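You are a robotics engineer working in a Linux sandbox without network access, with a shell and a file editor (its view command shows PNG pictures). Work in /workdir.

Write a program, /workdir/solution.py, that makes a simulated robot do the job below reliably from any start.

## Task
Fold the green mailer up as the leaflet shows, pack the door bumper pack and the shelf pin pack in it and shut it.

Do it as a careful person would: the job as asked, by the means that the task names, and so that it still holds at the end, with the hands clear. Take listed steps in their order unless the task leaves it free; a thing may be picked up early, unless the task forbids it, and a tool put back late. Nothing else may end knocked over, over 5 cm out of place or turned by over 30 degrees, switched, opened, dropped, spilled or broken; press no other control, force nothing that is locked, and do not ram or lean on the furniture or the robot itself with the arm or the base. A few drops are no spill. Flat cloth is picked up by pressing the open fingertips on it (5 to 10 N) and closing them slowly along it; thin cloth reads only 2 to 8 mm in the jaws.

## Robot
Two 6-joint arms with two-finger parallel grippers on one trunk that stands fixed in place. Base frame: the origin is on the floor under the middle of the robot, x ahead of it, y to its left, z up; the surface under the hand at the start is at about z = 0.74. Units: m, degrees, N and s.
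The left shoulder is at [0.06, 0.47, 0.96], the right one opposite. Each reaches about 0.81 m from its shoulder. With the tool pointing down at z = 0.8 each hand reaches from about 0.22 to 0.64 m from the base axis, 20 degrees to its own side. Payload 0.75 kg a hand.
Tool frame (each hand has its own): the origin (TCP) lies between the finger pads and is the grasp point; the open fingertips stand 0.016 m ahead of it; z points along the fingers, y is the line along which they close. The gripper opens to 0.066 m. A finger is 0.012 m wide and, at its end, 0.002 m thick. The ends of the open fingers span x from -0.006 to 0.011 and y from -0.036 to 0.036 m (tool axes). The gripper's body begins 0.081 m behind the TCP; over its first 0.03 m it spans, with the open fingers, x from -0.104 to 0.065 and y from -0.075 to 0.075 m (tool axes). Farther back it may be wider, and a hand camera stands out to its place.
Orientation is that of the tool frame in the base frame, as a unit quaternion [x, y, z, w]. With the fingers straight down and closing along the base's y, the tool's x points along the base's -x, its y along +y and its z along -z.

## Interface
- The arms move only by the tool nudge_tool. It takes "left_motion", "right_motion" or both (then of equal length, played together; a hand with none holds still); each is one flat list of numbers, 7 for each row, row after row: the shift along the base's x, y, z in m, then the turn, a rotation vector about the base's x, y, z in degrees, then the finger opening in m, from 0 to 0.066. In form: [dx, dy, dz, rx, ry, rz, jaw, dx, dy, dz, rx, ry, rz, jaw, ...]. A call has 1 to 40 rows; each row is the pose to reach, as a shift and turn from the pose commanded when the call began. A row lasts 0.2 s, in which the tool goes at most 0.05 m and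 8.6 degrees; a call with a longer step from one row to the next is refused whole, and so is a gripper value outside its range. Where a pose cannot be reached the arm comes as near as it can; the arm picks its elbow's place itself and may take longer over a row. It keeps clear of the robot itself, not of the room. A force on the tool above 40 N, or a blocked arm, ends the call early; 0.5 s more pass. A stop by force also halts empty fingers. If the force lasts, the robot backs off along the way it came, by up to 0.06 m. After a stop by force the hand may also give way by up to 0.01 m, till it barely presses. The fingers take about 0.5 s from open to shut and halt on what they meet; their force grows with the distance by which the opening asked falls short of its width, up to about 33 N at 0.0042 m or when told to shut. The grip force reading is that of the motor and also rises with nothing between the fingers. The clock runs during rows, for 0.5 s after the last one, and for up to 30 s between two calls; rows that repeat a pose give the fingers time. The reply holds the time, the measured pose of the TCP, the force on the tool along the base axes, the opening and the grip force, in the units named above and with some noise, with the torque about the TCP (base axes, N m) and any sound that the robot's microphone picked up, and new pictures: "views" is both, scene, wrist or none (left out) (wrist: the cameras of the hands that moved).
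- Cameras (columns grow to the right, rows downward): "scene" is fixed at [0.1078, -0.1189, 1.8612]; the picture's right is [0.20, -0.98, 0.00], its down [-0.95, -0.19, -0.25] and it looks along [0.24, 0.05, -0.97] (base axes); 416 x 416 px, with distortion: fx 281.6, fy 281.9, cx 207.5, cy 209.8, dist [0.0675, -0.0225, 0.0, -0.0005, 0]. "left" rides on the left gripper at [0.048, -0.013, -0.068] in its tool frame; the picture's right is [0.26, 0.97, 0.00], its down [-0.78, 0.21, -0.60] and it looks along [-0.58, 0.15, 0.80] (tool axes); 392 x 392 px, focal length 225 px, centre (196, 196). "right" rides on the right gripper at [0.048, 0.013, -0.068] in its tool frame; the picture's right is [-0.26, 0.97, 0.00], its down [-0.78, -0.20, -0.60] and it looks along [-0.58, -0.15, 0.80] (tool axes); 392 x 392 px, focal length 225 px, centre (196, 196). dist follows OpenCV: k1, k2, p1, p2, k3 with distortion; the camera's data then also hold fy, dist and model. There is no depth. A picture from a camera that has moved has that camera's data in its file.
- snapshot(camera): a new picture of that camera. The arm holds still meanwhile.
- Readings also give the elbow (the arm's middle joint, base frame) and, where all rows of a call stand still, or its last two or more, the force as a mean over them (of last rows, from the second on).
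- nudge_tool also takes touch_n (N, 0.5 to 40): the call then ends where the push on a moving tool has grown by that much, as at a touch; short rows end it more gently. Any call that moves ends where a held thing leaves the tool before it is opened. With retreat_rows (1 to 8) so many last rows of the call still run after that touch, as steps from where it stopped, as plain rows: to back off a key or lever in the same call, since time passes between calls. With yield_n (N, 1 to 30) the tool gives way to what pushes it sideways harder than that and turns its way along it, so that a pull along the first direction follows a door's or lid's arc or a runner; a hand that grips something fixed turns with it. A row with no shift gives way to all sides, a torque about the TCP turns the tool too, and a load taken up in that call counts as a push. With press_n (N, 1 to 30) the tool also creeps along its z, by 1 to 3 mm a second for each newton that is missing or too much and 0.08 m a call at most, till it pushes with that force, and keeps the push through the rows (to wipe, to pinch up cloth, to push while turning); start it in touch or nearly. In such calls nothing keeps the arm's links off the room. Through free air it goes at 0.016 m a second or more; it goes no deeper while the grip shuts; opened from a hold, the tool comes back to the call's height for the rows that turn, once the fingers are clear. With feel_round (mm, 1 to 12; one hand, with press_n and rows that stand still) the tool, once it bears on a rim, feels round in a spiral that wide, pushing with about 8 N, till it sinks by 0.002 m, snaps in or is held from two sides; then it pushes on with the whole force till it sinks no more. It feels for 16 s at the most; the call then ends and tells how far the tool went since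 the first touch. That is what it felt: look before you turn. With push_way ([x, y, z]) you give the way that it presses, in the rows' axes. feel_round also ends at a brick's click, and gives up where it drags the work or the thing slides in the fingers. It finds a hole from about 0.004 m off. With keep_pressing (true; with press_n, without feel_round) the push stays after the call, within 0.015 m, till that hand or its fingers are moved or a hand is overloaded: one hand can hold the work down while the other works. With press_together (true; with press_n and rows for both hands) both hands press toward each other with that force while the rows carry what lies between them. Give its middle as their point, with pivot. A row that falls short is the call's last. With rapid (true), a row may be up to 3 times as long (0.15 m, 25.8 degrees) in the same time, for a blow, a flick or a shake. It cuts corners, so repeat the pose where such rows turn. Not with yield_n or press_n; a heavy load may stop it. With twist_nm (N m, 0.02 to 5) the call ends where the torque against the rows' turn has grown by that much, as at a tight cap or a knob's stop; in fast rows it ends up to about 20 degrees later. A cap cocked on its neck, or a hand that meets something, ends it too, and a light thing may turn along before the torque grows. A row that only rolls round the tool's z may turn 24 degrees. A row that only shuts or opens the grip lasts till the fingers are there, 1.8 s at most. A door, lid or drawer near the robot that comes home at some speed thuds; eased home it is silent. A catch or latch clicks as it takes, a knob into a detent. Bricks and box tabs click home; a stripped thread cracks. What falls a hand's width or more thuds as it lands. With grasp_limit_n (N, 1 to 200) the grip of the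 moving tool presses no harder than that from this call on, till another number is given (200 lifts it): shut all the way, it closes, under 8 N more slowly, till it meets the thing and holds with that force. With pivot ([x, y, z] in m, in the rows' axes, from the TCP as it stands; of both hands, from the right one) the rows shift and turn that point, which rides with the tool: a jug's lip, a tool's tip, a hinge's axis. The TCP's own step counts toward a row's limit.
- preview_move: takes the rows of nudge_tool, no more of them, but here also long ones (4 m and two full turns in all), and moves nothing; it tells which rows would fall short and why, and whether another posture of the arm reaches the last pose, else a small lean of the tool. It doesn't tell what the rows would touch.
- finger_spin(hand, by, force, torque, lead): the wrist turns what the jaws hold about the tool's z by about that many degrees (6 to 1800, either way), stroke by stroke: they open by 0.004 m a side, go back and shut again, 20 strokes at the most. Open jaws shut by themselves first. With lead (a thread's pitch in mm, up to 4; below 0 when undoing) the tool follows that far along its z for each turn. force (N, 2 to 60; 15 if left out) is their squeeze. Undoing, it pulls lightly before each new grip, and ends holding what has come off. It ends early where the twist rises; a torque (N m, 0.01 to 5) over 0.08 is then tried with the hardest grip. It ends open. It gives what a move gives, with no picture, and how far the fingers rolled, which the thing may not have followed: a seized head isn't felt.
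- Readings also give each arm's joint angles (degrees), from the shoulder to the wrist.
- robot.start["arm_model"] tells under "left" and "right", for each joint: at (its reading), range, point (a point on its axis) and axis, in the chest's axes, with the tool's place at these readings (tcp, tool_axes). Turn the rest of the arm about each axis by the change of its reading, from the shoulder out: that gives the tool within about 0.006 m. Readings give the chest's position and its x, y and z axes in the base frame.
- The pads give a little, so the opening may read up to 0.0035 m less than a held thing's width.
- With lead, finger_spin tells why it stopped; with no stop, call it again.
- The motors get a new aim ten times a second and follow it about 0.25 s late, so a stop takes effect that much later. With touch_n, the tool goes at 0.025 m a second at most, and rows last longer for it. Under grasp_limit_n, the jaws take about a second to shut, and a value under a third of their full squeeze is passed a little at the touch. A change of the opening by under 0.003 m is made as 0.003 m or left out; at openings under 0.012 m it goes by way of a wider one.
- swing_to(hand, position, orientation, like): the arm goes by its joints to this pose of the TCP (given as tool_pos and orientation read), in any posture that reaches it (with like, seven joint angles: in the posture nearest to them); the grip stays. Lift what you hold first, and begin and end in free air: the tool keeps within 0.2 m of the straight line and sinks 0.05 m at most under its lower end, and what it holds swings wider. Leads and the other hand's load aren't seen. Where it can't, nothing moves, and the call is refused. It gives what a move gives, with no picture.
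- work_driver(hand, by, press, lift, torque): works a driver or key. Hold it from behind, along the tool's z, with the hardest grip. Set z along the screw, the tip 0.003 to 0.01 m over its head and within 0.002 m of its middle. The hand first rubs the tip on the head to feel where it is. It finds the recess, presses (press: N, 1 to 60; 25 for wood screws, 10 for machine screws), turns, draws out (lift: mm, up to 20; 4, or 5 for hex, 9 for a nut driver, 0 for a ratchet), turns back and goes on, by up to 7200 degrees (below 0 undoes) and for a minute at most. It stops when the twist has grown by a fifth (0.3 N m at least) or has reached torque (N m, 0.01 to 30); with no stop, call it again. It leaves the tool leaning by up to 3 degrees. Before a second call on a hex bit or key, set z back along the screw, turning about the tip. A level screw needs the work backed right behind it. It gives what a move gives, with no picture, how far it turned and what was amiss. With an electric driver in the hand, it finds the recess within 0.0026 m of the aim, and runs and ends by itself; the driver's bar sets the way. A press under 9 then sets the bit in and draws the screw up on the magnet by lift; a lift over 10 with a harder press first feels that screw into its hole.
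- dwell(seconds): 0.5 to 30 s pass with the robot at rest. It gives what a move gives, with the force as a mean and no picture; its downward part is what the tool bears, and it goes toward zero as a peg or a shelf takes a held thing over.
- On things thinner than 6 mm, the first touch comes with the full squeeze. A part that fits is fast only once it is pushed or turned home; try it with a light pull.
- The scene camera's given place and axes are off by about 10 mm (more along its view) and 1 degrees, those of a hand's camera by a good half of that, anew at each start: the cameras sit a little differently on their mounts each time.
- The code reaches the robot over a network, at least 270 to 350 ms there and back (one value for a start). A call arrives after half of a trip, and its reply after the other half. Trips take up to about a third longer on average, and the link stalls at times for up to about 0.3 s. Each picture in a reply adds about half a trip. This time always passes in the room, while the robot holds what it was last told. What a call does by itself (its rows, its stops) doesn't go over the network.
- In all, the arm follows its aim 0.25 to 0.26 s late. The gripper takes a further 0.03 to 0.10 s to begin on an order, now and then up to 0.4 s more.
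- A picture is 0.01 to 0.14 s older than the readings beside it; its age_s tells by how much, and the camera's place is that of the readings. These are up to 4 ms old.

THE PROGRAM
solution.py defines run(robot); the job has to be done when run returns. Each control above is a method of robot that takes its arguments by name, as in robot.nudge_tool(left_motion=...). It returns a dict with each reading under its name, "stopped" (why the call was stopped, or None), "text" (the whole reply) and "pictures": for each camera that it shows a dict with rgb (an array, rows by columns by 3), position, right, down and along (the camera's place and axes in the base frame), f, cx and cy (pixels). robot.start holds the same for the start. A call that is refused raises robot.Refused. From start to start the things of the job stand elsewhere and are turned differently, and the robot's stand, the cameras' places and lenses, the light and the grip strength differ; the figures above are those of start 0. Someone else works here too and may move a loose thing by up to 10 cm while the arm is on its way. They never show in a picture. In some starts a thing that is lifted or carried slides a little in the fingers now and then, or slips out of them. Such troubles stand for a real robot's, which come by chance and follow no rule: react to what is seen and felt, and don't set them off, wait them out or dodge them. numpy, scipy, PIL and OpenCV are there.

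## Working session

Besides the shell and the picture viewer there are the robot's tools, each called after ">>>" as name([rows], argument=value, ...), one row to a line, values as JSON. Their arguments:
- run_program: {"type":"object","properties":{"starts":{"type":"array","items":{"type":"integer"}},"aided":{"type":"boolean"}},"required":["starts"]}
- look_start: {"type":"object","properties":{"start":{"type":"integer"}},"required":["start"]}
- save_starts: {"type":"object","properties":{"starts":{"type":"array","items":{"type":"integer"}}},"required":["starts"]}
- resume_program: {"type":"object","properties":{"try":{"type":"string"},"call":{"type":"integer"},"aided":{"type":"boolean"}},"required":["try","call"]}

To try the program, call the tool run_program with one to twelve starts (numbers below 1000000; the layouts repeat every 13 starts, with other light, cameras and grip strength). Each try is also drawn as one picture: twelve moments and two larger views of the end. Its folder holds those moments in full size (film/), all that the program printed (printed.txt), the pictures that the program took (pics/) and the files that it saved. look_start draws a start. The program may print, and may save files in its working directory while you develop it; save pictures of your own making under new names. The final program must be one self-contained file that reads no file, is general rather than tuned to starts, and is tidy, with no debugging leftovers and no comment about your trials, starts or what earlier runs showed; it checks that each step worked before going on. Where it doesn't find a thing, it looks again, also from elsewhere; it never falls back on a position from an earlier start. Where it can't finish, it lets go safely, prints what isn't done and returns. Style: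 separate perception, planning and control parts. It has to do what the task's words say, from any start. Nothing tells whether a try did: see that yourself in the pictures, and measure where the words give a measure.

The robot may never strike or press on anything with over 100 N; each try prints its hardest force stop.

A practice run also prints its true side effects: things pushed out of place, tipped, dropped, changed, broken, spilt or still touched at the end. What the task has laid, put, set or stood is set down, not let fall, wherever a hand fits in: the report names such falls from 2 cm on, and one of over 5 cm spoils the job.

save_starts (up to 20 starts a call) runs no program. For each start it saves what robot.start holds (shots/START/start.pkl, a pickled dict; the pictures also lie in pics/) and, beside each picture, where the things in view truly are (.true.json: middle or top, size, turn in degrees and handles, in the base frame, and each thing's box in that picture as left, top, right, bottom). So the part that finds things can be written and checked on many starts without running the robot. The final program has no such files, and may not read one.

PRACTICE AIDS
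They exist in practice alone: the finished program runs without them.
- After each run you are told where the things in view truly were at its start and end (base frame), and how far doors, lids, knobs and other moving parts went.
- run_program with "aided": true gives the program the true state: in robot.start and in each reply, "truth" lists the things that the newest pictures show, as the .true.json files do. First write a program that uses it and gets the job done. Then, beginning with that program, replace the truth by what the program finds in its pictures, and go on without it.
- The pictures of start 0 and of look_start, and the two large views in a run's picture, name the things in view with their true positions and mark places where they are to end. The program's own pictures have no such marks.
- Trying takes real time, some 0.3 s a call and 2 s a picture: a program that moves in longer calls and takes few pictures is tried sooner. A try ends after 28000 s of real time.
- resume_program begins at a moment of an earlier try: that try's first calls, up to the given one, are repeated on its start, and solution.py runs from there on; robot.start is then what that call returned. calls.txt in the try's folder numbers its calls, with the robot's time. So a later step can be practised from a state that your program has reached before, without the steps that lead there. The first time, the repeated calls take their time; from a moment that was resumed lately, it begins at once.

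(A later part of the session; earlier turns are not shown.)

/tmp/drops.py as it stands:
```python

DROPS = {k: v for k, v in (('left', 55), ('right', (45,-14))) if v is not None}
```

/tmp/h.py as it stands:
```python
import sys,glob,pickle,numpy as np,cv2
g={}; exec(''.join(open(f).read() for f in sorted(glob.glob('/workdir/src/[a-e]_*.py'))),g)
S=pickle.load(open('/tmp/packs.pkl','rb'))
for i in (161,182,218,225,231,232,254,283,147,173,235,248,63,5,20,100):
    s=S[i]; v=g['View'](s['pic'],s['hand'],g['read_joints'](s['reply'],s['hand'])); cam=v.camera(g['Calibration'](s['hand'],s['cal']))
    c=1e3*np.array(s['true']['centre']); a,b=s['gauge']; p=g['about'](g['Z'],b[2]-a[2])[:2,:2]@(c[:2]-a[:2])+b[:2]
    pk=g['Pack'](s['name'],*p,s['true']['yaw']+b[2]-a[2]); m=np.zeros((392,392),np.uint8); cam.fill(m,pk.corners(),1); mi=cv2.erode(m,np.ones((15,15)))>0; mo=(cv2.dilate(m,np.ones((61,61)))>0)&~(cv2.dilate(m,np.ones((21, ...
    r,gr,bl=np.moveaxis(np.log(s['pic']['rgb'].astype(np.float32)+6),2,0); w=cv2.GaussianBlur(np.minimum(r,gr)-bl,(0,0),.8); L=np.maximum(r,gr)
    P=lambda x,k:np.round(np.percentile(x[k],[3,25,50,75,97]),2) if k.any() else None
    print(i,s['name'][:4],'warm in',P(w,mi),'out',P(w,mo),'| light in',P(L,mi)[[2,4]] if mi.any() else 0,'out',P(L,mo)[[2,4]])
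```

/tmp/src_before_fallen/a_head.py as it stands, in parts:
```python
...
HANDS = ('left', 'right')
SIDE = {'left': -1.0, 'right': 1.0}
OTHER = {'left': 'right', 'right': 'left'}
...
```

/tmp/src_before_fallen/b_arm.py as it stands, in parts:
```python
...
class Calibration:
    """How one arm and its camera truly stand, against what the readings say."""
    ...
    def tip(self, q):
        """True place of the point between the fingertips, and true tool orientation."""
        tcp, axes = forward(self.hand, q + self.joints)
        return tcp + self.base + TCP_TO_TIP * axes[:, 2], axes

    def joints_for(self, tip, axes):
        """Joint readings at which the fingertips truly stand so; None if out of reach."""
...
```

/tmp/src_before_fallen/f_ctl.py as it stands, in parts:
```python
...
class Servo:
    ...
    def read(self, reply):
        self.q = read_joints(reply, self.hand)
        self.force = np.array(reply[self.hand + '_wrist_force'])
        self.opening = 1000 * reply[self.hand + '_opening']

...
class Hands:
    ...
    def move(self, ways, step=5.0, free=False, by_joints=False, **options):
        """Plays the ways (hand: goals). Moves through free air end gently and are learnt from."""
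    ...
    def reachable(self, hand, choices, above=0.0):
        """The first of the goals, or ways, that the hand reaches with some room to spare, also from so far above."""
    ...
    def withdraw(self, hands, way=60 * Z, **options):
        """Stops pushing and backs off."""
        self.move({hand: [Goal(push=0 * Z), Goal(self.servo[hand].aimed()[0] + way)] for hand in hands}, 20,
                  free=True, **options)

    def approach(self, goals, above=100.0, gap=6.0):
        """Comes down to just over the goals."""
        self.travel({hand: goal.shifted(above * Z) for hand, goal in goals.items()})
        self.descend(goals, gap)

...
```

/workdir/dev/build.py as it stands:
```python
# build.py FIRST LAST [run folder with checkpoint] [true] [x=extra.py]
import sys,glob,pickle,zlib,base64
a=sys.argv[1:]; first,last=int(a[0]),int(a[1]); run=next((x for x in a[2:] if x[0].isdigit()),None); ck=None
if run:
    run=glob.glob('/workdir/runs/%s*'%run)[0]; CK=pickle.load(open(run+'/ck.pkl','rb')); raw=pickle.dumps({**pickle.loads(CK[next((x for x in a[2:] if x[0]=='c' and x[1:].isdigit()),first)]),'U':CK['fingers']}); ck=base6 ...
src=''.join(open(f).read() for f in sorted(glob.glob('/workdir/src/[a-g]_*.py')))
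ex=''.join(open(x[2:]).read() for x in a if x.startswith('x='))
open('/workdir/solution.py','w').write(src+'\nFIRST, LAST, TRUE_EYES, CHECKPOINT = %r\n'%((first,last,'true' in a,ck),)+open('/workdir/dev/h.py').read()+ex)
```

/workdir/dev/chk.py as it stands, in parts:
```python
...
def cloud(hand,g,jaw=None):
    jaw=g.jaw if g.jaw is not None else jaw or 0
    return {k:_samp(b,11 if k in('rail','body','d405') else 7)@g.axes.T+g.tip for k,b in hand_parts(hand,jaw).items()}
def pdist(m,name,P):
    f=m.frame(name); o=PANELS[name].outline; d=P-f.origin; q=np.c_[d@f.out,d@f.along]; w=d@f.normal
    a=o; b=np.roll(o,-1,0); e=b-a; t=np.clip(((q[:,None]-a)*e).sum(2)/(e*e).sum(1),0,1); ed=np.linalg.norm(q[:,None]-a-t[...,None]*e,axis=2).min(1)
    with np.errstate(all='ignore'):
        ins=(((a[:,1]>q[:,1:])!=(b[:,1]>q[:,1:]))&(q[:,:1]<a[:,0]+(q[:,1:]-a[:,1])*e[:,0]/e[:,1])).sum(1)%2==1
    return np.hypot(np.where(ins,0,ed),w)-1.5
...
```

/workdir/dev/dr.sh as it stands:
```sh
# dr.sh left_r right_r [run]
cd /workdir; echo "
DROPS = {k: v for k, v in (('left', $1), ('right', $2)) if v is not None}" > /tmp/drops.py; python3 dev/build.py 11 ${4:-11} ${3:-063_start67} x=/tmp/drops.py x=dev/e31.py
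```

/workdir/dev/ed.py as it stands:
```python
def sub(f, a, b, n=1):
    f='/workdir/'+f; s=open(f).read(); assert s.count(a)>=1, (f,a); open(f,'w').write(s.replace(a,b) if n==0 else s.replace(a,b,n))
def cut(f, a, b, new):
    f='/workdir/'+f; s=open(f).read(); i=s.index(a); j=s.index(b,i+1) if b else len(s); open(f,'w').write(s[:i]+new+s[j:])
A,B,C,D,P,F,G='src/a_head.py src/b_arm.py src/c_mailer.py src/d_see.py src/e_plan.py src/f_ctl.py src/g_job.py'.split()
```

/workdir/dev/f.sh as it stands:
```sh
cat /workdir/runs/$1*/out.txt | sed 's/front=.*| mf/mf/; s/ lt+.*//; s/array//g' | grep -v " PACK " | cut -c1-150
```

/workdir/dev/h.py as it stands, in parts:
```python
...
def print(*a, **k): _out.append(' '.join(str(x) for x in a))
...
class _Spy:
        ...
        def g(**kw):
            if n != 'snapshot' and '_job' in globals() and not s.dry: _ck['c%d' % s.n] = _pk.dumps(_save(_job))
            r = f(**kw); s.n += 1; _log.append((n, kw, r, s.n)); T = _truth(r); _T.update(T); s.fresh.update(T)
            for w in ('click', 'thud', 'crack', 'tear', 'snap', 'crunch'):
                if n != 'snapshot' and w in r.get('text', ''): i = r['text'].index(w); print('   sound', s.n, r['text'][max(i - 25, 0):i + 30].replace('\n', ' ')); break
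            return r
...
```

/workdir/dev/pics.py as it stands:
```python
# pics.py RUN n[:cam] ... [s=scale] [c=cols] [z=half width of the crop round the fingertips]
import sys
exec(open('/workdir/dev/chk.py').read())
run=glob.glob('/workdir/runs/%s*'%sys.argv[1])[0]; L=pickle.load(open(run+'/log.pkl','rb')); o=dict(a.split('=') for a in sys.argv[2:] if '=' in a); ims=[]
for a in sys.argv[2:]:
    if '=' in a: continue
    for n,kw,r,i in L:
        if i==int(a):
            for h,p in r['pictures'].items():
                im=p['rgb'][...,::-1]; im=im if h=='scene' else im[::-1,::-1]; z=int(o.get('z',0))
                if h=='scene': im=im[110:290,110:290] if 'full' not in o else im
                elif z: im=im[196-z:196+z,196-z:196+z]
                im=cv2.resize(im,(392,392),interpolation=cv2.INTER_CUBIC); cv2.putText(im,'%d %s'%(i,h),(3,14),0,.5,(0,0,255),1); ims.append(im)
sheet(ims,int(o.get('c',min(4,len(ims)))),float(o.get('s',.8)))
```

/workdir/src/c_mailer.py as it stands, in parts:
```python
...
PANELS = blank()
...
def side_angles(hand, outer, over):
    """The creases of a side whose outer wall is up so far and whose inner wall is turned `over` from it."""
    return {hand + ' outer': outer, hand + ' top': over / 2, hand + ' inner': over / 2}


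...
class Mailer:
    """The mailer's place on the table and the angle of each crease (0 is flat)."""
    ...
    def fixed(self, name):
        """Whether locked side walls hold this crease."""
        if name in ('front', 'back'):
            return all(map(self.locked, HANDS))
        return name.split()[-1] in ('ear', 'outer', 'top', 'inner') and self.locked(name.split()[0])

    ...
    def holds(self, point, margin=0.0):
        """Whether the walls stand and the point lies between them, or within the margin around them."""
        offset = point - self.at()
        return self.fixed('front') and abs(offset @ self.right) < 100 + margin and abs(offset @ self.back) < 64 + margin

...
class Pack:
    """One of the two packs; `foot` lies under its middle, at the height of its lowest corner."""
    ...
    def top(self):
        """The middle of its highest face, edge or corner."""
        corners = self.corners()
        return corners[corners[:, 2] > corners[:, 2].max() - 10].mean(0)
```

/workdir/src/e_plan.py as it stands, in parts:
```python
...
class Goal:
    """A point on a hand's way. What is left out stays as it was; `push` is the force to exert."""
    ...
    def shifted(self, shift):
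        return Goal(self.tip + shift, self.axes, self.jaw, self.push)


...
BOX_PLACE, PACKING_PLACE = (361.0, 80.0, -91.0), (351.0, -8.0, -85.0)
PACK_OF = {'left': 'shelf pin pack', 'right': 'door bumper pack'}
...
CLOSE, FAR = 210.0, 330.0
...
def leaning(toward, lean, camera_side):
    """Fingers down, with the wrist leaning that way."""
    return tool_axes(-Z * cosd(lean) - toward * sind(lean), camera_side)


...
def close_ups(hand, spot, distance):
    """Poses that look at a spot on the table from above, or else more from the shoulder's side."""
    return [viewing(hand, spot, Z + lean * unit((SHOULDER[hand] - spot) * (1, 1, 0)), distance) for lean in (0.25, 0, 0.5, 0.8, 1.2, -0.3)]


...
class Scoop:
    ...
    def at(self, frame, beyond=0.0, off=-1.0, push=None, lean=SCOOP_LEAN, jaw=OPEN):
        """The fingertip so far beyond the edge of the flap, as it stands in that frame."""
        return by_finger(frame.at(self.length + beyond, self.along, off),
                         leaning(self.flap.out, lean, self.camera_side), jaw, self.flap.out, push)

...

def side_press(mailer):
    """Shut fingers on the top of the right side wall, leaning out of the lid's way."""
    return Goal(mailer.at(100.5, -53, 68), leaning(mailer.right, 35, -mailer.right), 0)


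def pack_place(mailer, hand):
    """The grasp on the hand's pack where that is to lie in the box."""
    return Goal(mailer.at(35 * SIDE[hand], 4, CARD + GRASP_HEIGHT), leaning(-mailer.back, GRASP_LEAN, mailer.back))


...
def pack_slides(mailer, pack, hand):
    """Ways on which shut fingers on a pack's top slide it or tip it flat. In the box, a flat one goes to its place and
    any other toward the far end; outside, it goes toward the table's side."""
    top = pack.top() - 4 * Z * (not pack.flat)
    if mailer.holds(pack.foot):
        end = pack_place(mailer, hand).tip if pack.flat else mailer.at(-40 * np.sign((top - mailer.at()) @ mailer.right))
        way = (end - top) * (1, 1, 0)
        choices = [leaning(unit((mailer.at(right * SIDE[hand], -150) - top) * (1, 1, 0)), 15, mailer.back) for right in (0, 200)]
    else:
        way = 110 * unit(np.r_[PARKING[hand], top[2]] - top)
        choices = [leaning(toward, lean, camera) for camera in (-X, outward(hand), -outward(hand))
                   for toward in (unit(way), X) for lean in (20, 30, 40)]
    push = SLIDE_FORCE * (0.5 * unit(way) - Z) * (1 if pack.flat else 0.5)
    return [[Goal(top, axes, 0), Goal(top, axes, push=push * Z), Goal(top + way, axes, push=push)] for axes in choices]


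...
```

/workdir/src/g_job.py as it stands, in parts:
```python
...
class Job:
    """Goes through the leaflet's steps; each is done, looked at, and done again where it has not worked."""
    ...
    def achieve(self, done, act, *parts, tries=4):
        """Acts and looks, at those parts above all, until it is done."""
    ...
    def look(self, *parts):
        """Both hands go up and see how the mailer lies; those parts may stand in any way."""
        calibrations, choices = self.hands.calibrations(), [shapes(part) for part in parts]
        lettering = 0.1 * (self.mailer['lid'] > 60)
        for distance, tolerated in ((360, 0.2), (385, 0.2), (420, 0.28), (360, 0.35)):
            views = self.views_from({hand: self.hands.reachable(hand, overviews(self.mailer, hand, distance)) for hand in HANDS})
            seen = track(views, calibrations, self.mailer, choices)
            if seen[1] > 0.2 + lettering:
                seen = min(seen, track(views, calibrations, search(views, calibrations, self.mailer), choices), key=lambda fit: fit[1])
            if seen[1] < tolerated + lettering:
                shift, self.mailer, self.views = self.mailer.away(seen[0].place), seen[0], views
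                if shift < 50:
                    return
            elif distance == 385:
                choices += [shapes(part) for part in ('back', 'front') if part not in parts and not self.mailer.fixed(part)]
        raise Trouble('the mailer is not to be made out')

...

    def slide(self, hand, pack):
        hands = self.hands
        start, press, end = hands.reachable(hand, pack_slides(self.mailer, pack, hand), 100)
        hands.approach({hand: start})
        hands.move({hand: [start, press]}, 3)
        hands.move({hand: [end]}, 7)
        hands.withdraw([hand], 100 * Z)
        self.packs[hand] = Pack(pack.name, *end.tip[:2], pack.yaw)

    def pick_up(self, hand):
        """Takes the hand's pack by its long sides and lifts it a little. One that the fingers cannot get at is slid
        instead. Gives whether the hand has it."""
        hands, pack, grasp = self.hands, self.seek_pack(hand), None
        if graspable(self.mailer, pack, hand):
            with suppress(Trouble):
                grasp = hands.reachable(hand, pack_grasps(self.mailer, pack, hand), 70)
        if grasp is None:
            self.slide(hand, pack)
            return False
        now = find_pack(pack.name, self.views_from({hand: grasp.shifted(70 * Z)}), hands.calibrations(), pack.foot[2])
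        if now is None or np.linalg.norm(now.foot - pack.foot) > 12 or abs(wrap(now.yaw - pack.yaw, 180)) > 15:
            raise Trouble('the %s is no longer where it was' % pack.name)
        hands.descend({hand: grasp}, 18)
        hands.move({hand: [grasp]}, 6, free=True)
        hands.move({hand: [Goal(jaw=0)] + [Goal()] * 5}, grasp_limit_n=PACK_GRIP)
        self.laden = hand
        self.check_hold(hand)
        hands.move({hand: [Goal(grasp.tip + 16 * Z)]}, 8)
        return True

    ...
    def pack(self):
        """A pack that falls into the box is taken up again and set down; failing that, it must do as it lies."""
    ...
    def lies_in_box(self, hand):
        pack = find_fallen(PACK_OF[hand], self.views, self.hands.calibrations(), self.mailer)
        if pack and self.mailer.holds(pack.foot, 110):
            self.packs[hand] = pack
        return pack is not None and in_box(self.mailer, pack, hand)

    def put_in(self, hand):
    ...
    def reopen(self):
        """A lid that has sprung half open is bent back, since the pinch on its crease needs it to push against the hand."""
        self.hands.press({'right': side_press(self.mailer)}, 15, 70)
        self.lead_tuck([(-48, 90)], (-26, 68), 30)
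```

```bash
cd /workdir && python3 - <<'EOF'
exec(open('/workdir/dev/ed.py').read())
sub(P,"pack.top() - 4 * Z","pack.top() - 6 * Z")
cut(P,"def side_press(mailer):","def pack_place",'''def side_press(mailer, hand):
    """Shut fingers on the top of a side wall, leaning out of the way of the lid and the other hand."""
    out = SIDE[hand] * mailer.right
    return Goal(mailer.at(100.5 * SIDE[hand], -53, 68), leaning(out, 35, -out), 0)


''')
sub(G,"side_press(self.mailer)}, 15, 70)","side_press(self.mailer, 'right')}, 15, 70)")
cut(G,"    def slide(self, hand, pack):","    def pick_up",'''    def slide(self, hand, pack):
        """A pack that is slid in the box would take the box along, so the other hand holds that."""
        hands, holders = self.hands, [OTHER[hand]] * bool(pack.flat and self.mailer.holds(pack.foot))
        start, press, end = hands.reachable(hand, pack_slides(self.mailer, pack, hand), 100)
        for holder in holders:
            hands.press({holder: side_press(self.mailer, holder)}, 15, 70)
        hands.approach({hand: start})
        hands.move({hand: [start, press]}, 3)
        hands.move({hand: [end]}, 7)
        hands.withdraw([hand] + holders, 100 * Z)
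        self.packs[hand] = Pack(pack.name, *end.tip[:2], pack.yaw)

''')
sub(G,"lettering = 0.1 * (self.mailer['lid'] > 60)","shade = 0.05 * self.mailer.fixed('front') + 0.05 * (self.mailer['lid'] > 60)")
sub(G,"0.2 + lettering:","0.2 + shade:")
sub(G,"tolerated + lettering:","tolerated + shade:")
EOF
sh dev/dr.sh 60 "(45,-14)"; sed -n '/^def pack_slides/,/^def in_box/p' src/e_plan.py; python3 - <<'EOF'
exec(open('/workdir/dev/chk.py').read())
from scipy.spatial import cKDTree
m=Mailer(*PACKING_PLACE,dict(front=90,back=90,lid=-30,tuck=70,**{'left wing':90,'right wing':90},**side_angles('left',90,180),**side_angles('right',90,180)))
for h in HANDS:
    o=OTHER[h]; g=side_press(m,o); H=np.vstack(list(cloud(o,g).values())); print(h,'holder q',np.degrees(Calibration(o).joints_for(g.tip,g.axes)))
    for r,b in((68,-14),(0,20),(-30,0),(60,20)):
        p=Pack(PACK_OF[h],*m.at(r*SIDE[h],b)[:2],0,743); w=pack_slides(m,p,h)[0]
        v=close_ups(h,p.foot,FAR)[0]
        print(r,b,[round(cKDTree(H).query(np.vstack(list(cloud(h,x,0).values())))[0].min()) for x in (w[0],w[2],w[0].shifted(100*Z),v)],[round(min(pdist(m,n,np.vstack(list(cloud(h,x,0).values()))).min() for n in PANELS if n!='base' and 'ear' not in n)) for x in(w[0],w[2])])
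EOF
```

```text
resume 063_start67 call 382
def pack_slides(mailer, pack, hand):
    """Ways on which shut fingers on a pack's top slide it or tip it flat. In the box, a flat one goes to its place and
    any other toward the far end; outside, it goes toward the table's side."""
    top = pack.top() - 6 * Z * (not pack.flat)
    if mailer.holds(pack.foot):
        end = pack_place(mailer, hand).tip if pack.flat else mailer.at(-40 * np.sign((top - mailer.at()) @ mailer.right))
        way = (end - top) * (1, 1, 0)
        choices = [leaning(unit((mailer.at(right * SIDE[hand], -150) - top) * (1, 1, 0)), 15, mailer.back) for right in (0, 200)]
    else:
        way = 110 * unit(np.r_[PARKING[hand], top[2]] - top)
        choices = [leaning(toward, lean, camera) for camera in (-X, outward(hand), -outward(hand))
                   for toward in (unit(way), X) for lean in (20, 30, 40)]
    push = SLIDE_FORCE * (0.5 * unit(way) - Z) * (1 if pack.flat else 0.5)
    return [[Goal(top, axes, 0), Goal(top, axes, push=push * Z), Goal(top + way, axes, push=push)] for axes in choices]


def in_box(mailer, pack, hand):
left holder q [ 42.3  20.6 121.   62.6  30.9  74. ]
68 -14 [83, 52, 85, 199] [8, 23]
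0 20 [33, 64, 38, 143] [32, 23]
-30 0 [10, 70, 20, 116] [19, 22]
60 20 [80, 55, 80, 194] [13, 23]
right holder q [ 49.9  19.5 123.   69.2  20.7  82.2]
68 -14 [83, 52, 85, 197] [8, 23]
0 20 [33, 64, 38, 139] [32, 23]
-30 0 [10, 70, 20, 114] [19, 22]
60 20 [80, 55, 80, 189] [13, 23]
```

>>> resume_program(try="063_start67", call=382, aided=true)

```text
start 67: the program ran to its end; ended at 1481 s after 104 calls; force stops 0; side effects: none; picture: runs/073_start67/film.png
truly, at the start (base frame, m): green mailer middle [0.391, 0.169, 0.741], turned -59.0 degrees; door bumper pack middle [0.458, -0.232, 0.749], turned -157.0 degrees; green mailer inside top [0.394, 0.171, 0.743], turned -59.0 degrees; shelf pin pack middle [0.522, 0.496, 0.749], turned 164.0 degrees; green mailer left back ear middle [0.404, 0.328, 0.741], turned to 0.0 degrees (shut 90.0, open 0.0); green mailer left outer wall middle [0.321, 0.284, 0.741], turned to 0.0 degrees (shut 90.0, open 0.0); green mailer left wall top middle [0.302, 0.314, 0.741], turned to 0.0 degrees (shut 90.0, open 0.0); green mailer left inner wall middle [0.285, 0.343, 0.741], turned to 0.0 degrees (shut 90.0, open 0.0); green mailer left lid wing middle [0.493, 0.367, 0.741], turned to 0.0 degrees (shut 90.0, open 0.0); green mailer back wall middle [0.473, 0.219, 0.741], turned to -0.0 degrees (shut 90.0, open 0.0); green mailer lid middle [0.553, 0.268, 0.741], turned to -0.0 degrees (shut 90.0, open 0.0); green mailer left front ear middle [0.243, 0.229, 0.741], turned to -0.0 degrees (shut 90.0, open 0.0); green mailer right front ear middle [0.378, 0.01, 0.741], turned to -0.0 degrees (shut 90.0, open 0.0); green mailer front wall middle [0.31, 0.119, 0.741], turned to 0.0 degrees (shut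 90.0, open 0.0); green mailer tuck flap middle [0.63, 0.315, 0.741], turned to -0.0 degrees (shut 90.0, open 0.0); green mailer right back ear middle [0.538, 0.108, 0.741], turned to 0.0 degrees (shut 90.0, open 0.0)
truly, at the end (base frame, m): green mailer middle [0.353, -0.01, 0.741], turned -84.0 degrees; door bumper pack middle [0.361, -0.045, 0.752], turned 6.0 degrees; green mailer inside top [0.357, -0.01, 0.743], turned -84.0 degrees; shelf pin pack middle [0.358, 0.024, 0.752], turned 6.0 degrees; green mailer right lid wing middle [0.443, -0.093, 0.87], turned to 92.3 degrees (shut 90.0, open 0.0); green mailer left lid wing middle [0.425, 0.088, 0.87], turned to 91.9 degrees (shut 90.0, open 0.0); green mailer tuck flap middle [0.472, 0.001, 0.929], turned to 70.5 degrees (shut 90.0, open 0.0); green mailer left wall top middle [0.343, 0.089, 0.805], turned to 81.2 degrees (shut 90.0, open 0.0); green mailer right wall top middle [0.363, -0.11, 0.805], turned to 83.3 degrees (shut 90.0, open 0.0); green mailer left front ear middle [0.308, 0.086, 0.772], turned to 89.6 degrees (shut 90.0, open 0.0); green mailer left outer wall middle [0.343, 0.093, 0.773], turned to 89.6 degrees (shut 90.0, open 0.0); green mailer left inner wall middle [0.344, 0.085, 0.775], turned to 98.1 degrees (shut 90.0, open 0.0); green mailer lid middle [0.453, -0.001, 0.856], turned to -34.8 degrees (shut 90.0, open 0.0); green mailer right outer wall middle [0.363, -0.114, 0.773], turned to 89.6 degrees (shut 90.0, open 0.0); green mailer right inner wall middle [0.362, -0.106, 0.774], turned to 96.0 degrees (shut 90.0, open 0.0); green mailer front wall middle [0.289, -0.017, 0.773], turned to 90.0 degrees (shut 90.0, open 0.0)
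truly, parts that move: green mailer left back ear turns from 90 (shut) to 0 (open) degrees: 0 at the start, 0 to 0 on the way, 0 at the end; green mailer left outer wall turns from 90 (shut) to 0 (open) degrees: 0 at the start, 0 to 89.8 on the way, 89.6 at the end; green mailer left wall top turns from 90 (shut) to 0 (open) degrees: 0 at the start, 0 to 81.2 on the way, 81.2 at the end; green mailer left inner wall turns from 90 (shut) to 0 (open) degrees: 0 at the start, 0 to 98.1 on the way, 98.1 at the end; green mailer left lid wing turns from 90 (shut) to 0 (open) degrees: 0 at the start, 0 to 91.9 on the way, 91.9 at the end; green mailer back wall turns from 90 (shut) to 0 (open) degrees: -0 at the start, -0 to 89.8 on the way, 89.8 at the end; green mailer lid turns from 90 (shut) to 0 (open) degrees: -0 at the start, -36 to -0 on the way, -34.8 at the end; green mailer left front ear turns from 90 (shut) to 0 (open) degrees: -0 at the start, -0 to 89.6 on the way, 89.6 at the end
```

```bash
cd /workdir && sed -i 's/grep -v " PACK "/grep -v -e " PACK " -e FALLEN3/' dev/f.sh; sh dev/f.sh 073
```

```text
== step 11 put the packs in call 382 t 1197
392 S2 @352 -9 -84.0 mf0.15 e-0.2 -0.5 -0.2
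DROP left 60
Backing off, as the shelf pin pack is not between the fingers
415 S2 @352 -9 -84.0 mf0.15 e-0.3 -0.7 -0.2
415 FALLEN2 shelf true [-457.  216.    9.] 147 0 seen (([-445.,  213.,    9.]), 0, 'top', ([-445.,  213.,   18.]))
433 S2 @352 -9 -83.9 mf0.17 e-0.3 -0.6 -0.1
433 FALLEN2 shelf true [-32.   9.  12.] 0 0 seen (([-33.,   9.,  12.]), 0, 'top', ([-33.,   9.,  21.]))
DROP right 45
Backing off, as the door bumper pack is not between the fingers
454 S2 @352 -9 -84.0 mf0.18 e-0.4 -0.8 -0.2
454 FALLEN2 door  true [ 57. -14.  12.] -3 0 seen (([ 57., -14.,  12.]), 0, 'top', ([ 57., -14.,  21.]))
469 S2 @353 -10 -83.9 mf0.19 e-0.0 -0.6 -0.3
469 FALLEN2 door  true [37.  2. 12.] -3 0 seen (([36.,  3., 12.]), 0, 'top', ([36.,  3., 21.]))
486 S2 @353 -10 -84.0 mf0.19 e-0.1 -0.8 -0.3
486 FALLEN2 door  true [36.  5. 12.] 0 0 seen (([35.,  5., 12.]), 0, 'top', ([35.,  5., 21.]))
== end call 486 t 1480
```

```bash
cd /workdir && cat > dev/e32.py <<'EOF'

_route = pack_route; _drops = {}
def pack_route(mailer, pack, hand):
    way = _route(mailer, pack, hand)
    if hand not in _drops: return way
    r, v = _drops.pop(hand); top = _route(mailer, Pack(pack.name, 0, 900, 0), hand)[2]; g = top.shifted(mailer.way(r * SIDE[hand], v))
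    print('DROP', hand, r, v)
    return (way[:2] if len(way) > 1 else way + [top]) + [g, Goal(), Goal(jaw=64), Goal(), Goal(), Goal(), Goal(jaw=0), Goal(), Goal(), Goal(), top, way[-1]]
def _exp(s):
    for hand, r, v in SERIES:
        _drops[hand] = r, v; s.set_down.discard(hand)
        s.achieve(lambda: s.lies_in_box(hand) and hand in s.set_down, lambda: s.put_in(hand), tries=9)
Job.steps = lambda s: [('x', lambda: _exp(s))] * 20
EOF
echo "
SERIES = [('left', r, v) for r, v in ((52,0),(58,0),(62,0),(66,0),(70,0),(76,0),(30,-25))] + [('right', r, v) for r, v in ((40,0),(50,0),(56,0),(62,0),(66,0),(72,0),(80,0),(15,-20))]" > /tmp/drops.py; python3 dev/build.py 11 11 063_start67 x=/tmp/drops.py x=dev/e32.py
```

```text
resume 063_start67 call 382
```

>>> resume_program(try="063_start67", call=382, aided=true)

```text
start 67: the program ran to its end; ended at 2427 s after 453 calls; force stops 0; side effects: spares pins was dropped, not set down; shelf pin pack was let fall 8 cm into its place; picture: runs/074_start67/film.png
truly, at the start (base frame, m): green mailer middle [0.391, 0.169, 0.741], turned -59.0 degrees; door bumper pack middle [0.458, -0.232, 0.749], turned -157.0 degrees; green mailer inside top [0.394, 0.171, 0.743], turned -59.0 degrees; shelf pin pack middle [0.522, 0.496, 0.749], turned 164.0 degrees; green mailer left back ear middle [0.404, 0.328, 0.741], turned to 0.0 degrees (shut 90.0, open 0.0); green mailer left outer wall middle [0.321, 0.284, 0.741], turned to 0.0 degrees (shut 90.0, open 0.0); green mailer left wall top middle [0.302, 0.314, 0.741], turned to 0.0 degrees (shut 90.0, open 0.0); green mailer left inner wall middle [0.285, 0.343, 0.741], turned to 0.0 degrees (shut 90.0, open 0.0); green mailer left lid wing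 middle [0.493, 0.367, 0.741], turned to 0.0 degrees (shut 90.0, open 0.0); green mailer back wall middle [0.473, 0.219, 0.741], turned to -0.0 degrees (shut 90.0, open 0.0); green mailer lid middle [0.553, 0.268, 0.741], turned to -0.0 degrees (shut 90.0, open 0.0); green mailer left front ear middle [0.243, 0.229, 0.741], turned to -0.0 degrees (shut 90.0, open 0.0); green mailer right front ear middle [0.378, 0.01, 0.741], turned to -0.0 degrees (shut 90.0, open 0.0); green mailer front wall middle [0.31, 0.119, 0.741], turned to 0.0 degrees (shut 90.0, open 0.0); green mailer tuck flap middle [0.63, 0.315, 0.741], turned to -0.0 degrees (shut 90.0, open 0.0); green mailer right back ear middle [0.538, 0.108, 0.741], turned to 0.0 degrees (shut 90.0, open 0.0)
truly, at the end (base frame, m): green mailer middle [0.354, -0.009, 0.741], turned -87.0 degrees; door bumper pack middle [0.351, -0.377, 0.749], turned 179.0 degrees; green mailer inside top [0.358, -0.009, 0.743], turned -87.0 degrees; shelf pin pack middle [0.357, 0.106, 0.763], turned 3.0 degrees; green mailer right lid wing middle [0.434, -0.095, 0.872], turned to 91.8 degrees (shut 90.0, open 0.0); green mailer tuck flap middle [0.46, -0.002, 0.934], turned to 70.4 degrees (shut 90.0, open 0.0); green mailer left lid wing middle [0.422, 0.087, 0.872], turned to 91.8 degrees (shut 90.0, open 0.0); green mailer right wall top middle [0.36, -0.109, 0.805], turned to 83.2 degrees (shut 90.0, open 0.0); green mailer left wall top middle [0.348, 0.091, 0.805], turned to 83.3 degrees (shut 90.0, open 0.0); green mailer lid middle [0.448, -0.003, 0.859], turned to -30.0 degrees (shut 90.0, open 0.0); green mailer left front ear middle [0.312, 0.089, 0.772], turned to 89.6 degrees (shut 90.0, open 0.0); green mailer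 right outer wall middle [0.36, -0.112, 0.773], turned to 89.6 degrees (shut 90.0, open 0.0); green mailer right inner wall middle [0.36, -0.105, 0.774], turned to 96.1 degrees (shut 90.0, open 0.0); green mailer left outer wall middle [0.347, 0.095, 0.773], turned to 89.6 degrees (shut 90.0, open 0.0); green mailer left inner wall middle [0.348, 0.087, 0.774], turned to 96.0 degrees (shut 90.0, open 0.0); green mailer front wall middle [0.29, -0.013, 0.773], turned to 90.0 degrees (shut 90.0, open 0.0)
truly, parts that move: green mailer left back ear turns from 90 (shut) to 0 (open) degrees: 0 at the start, 0 to 89.6 on the way, 89.6 at the end; green mailer left outer wall turns from 90 (shut) to 0 (open) degrees: 0 at the start, 0 to 89.8 on the way, 89.6 at the end; green mailer left wall top turns from 90 (shut) to 0 (open) degrees: 0 at the start, 0 to 84 on the way, 83.3 at the end; green mailer left inner wall turns from 90 (shut) to 0 (open) degrees: 0 at the start, 0 to 98.1 on the way, 96 at the end; green mailer left lid wing turns from 90 (shut) to 0 (open) degrees: 0 at the start, 0 to 92.1 on the way, 91.8 at the end; green mailer back wall turns from 90 (shut) to 0 (open) degrees: -0 at the start, -0 to 90.6 on the way, 90.4 at the end; green mailer lid turns from 90 (shut) to 0 (open) degrees: -0 at the start, -36 to -0 on the way, -30 at the end; green mailer left front ear turns from 90 (shut) to 0 (open) degrees: -0 at the start, -0 to 89.6 on the way, 89.6 at the end
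```

```bash
cd /workdir && sh dev/f.sh 074 | grep -v -e " S2 " -e "not between" | sed "s/FALLEN2//; s/[][(),']//g; s/  */ /g"
```

```text
== step 11 x call 382 t 1197
DROP left 52 0
414 shelf true -45. -2. 12. 0 180 seen -46. -3. 12. 0 top -46. -3. 21.
430 shelf true -34. 5. 12. 0 180 seen -35. 4. 12. 0 top -35. 4. 21.
448 shelf true -35. 4. 12. -1 180 seen -35. 4. 12. 0 top -35. 4. 21.
448 shelf true -35. 4. 12. -1 180 seen -35. 4. 12. 0 top -35. 4. 21.
DROP left 58 0
470 shelf true -48. -3. 12. -2 0 seen -49. -4. 12. 0 top -49. -4. 21.
486 shelf true -34. 6. 12. -1 0 seen -34. 5. 12. 0 top -34. 5. 21.
504 shelf true -35. 5. 12. -1 0 seen -35. 5. 12. 0 top -35. 5. 21.
504 shelf true -35. 5. 12. -1 0 seen -35. 5. 12. 0 top -35. 5. 21.
DROP left 62 0
526 shelf true -54. -3. 12. 0 180 seen -54. -4. 12. 0 top -54. -4. 21.
542 shelf true -34. 7. 12. 0 180 seen -35. 6. 12. 0 top -35. 6. 21.
560 shelf true -34. 3. 12. -1 180 seen -34. 3. 12. 0 top -34. 3. 21.
560 shelf true -34. 3. 12. -1 180 seen -34. 3. 12. 0 top -34. 3. 21.
DROP left 66 0
582 shelf true -154. -2. 9. -2 0 seen -156. -4. 9. 0 top -156. -4. 18.
593 shelf true -265. 12. 9. -1 0 seen -266. 10. 9. 0 top -266. 10. 18.
611 shelf true -34. 9. 12. -180 0 seen -35. 9. 12. 0 top -35. 9. 21.
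611 shelf true -34. 9. 12. -180 0 seen -35. 9. 12. 0 top -35. 9. 21.
DROP left 70 0
633 shelf true -146. -3. 9. -183 180 seen -148. -5. 9. 0 top -148. -5. 18.
644 shelf true -257. 12. 9. -182 180 seen -259. 9. 9. 0 top -259. 9. 18.
667 shelf true -199. 1. 34. 0 179 seen -186. 0. 9. 0 top -186. 0. 18.
685 shelf true -40. 10. 12. -180 180 seen -40. 9. 12. 0 top -40. 9. 21.
685 shelf true -40. 10. 12. -180 180 seen -40. 9. 12. 0 top -40. 9. 21.
DROP left 76 0
707 shelf true -141. 0. 9. -184 0 seen -143. -2. 9. 0 top -143. -2. 18.
718 shelf true -173. 68. 9. -184 0 seen -175. 65. 9. 0 top -175. 65. 18.
747 shelf true -114. 19. 23. -1 90 seen None
770 shelf true -113. 12. 23. -1 90 seen None
783 shelf true -113. 12. 23. -1 90 seen None
796 shelf true -113. 12. 23. -1 90 seen None
809 shelf true -113. 12. 23. -1 90 seen None
822 shelf true -114. 12. 23. -1 90 seen None
835 shelf true -113. 12. 23. -1 90 seen None
1992 in run < 2015 in <lambda> < 2014 in _exp < 1360 in achieve <run_path>.Trouble: it did not work in 9 tries
```

```bash
cd /workdir; sed 's/front=.*| mf/mf/; s/ lt+.*//; s/array//g' runs/074_start67/out.txt | sed -n '/^644/,/^783/p' | cut -c1-160; python3 dev/pics.py 074_start67 706 717 720 722 746 747 749 769 s=0.7
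```

```text
644 S2 @353 -9 -83.8 mf0.15 e-0.4 -0.8 -0.2
644 FALLEN2 shelf true [-257.   12.    9.] -182 180 seen (([-259.,    9.,    9.]), 0, 'top', ([-259.,    9.,   18.]))
646 PACK shelf true [337. 248. 749.] -176.0 180 seen (([334., 250.]), 5)
648 PACK shelf true [337. 248. 749.] -176.0 180 seen (([334., 249.]), 5)
Backing off, as the shelf pin pack is not between the fingers
667 S2 @353 -8 -83.8 mf0.15 e-0.2 -0.6 -0.2
667 FALLEN2 shelf true [-199.    1.   34.] 0 179 seen (([-186.,    0.,    9.]), 0, 'top', ([-186.,    0.,   18.]))
669 FALLEN3 shelf true [-199.    1.   34.] 0 179 seen (([-185.,   -0.,    9.]), 0, 'top', ([-185.,   -0.,   18.]))
671 PACK shelf true [333. 190. 774.] 6.0 179 seen (([333., 176.]), 7)
685 S2 @351 -14 -83.5 mf0.16 e-0.2 -0.7 -0.2
685 FALLEN2 shelf true [-40.  10.  12.] -180 180 seen (([-40.,   9.,  12.]), 0, 'top', ([-40.,   9.,  21.]))
685 FALLEN2 shelf true [-40.  10.  12.] -180 180 seen (([-40.,   9.,  12.]), 0, 'top', ([-40.,   9.,  21.]))
687 FALLEN3 shelf true [-40.  10.  12.] -180 180 seen (([-40.,   8.,  12.]), 0, 'top', ([-40.,   8.,  21.]))
689 PACK shelf true [356.  27. 752.] -174.0 180 seen (([354.,  28.]), 6)
DROP left 76 0
Backing off, as the shelf pin pack is not between the fingers
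707 S2 @351 -15 -83.4 mf0.15 e-0.3 -0.6 -0.3
707 FALLEN2 shelf true [-141.    0.    9.] -184 0 seen (([-143.,   -2.,    9.]), 0, 'top', ([-143.,   -2.,   18.]))
709 FALLEN3 shelf true [-141.    0.    9.] -184 0 seen (([-142.,   -1.,    9.]), 0, 'top', ([-142.,   -1.,   18.]))
718 S2 @351 -15 -83.4 mf0.15 e-0.5 -0.7 -0.3
718 FALLEN2 shelf true [-173.   68.    9.] -184 0 seen (([-175.,   65.,    9.]), 0, 'top', ([-175.,   65.,   18.]))
720 FALLEN3 shelf true [-173.   68.    9.] -184 0 seen (([-175.,   66.,    9.]), 0, 'top', ([-175.,   66.,   18.]))
722 PACK shelf true [398. 164. 749.] -177.0 0 seen (([396., 166.]), 3)
Backing off, as the shelf pin pack is not between the fingers
744 S2 @345 -93 -84.2 mf0.15 e-0.5 -0.3 -0.1
747 S2 @344 -93 -84.3 mf0.22 e-0.9 -0.2 -0.2
747 FALLEN2 shelf true [-114.   19.   23.] -1 90 seen None
757 S2 @353 -8 -86.1 mf0.16 e-0.6 -0.2 -0.2
759 FALLEN3 shelf true [-113.   12.   23.] -1 90 seen (([-105.,   12.,    9.]), 0, 'top', ([-105.,   12.,   18.]))
761 FALLEN3 shelf true [-113.   12.   23.] -1 90 seen (([-115.,    8.,   30.]), 78, 'top', ([-108.,  -24.,   59.]))
770 S2 @353 -8 -86.0 mf0.16 e-0.6 -0.3 -0.2
770 FALLEN2 shelf true [-113.   12.   23.] -1 90 seen None
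772 PACK shelf true [357. 106. 763.] 3.0 90 seen (([356.,  93.]), 5)
774 FALLEN3 shelf true [-113.   12.   23.] -1 90 seen (([-115.,    8.,   30.]), 78, 'top', ([-108.,  -25.,   58.]))
783 S2 @353 -8 -86.0 mf0.15 e-0.7 -0.3 -0.2
```

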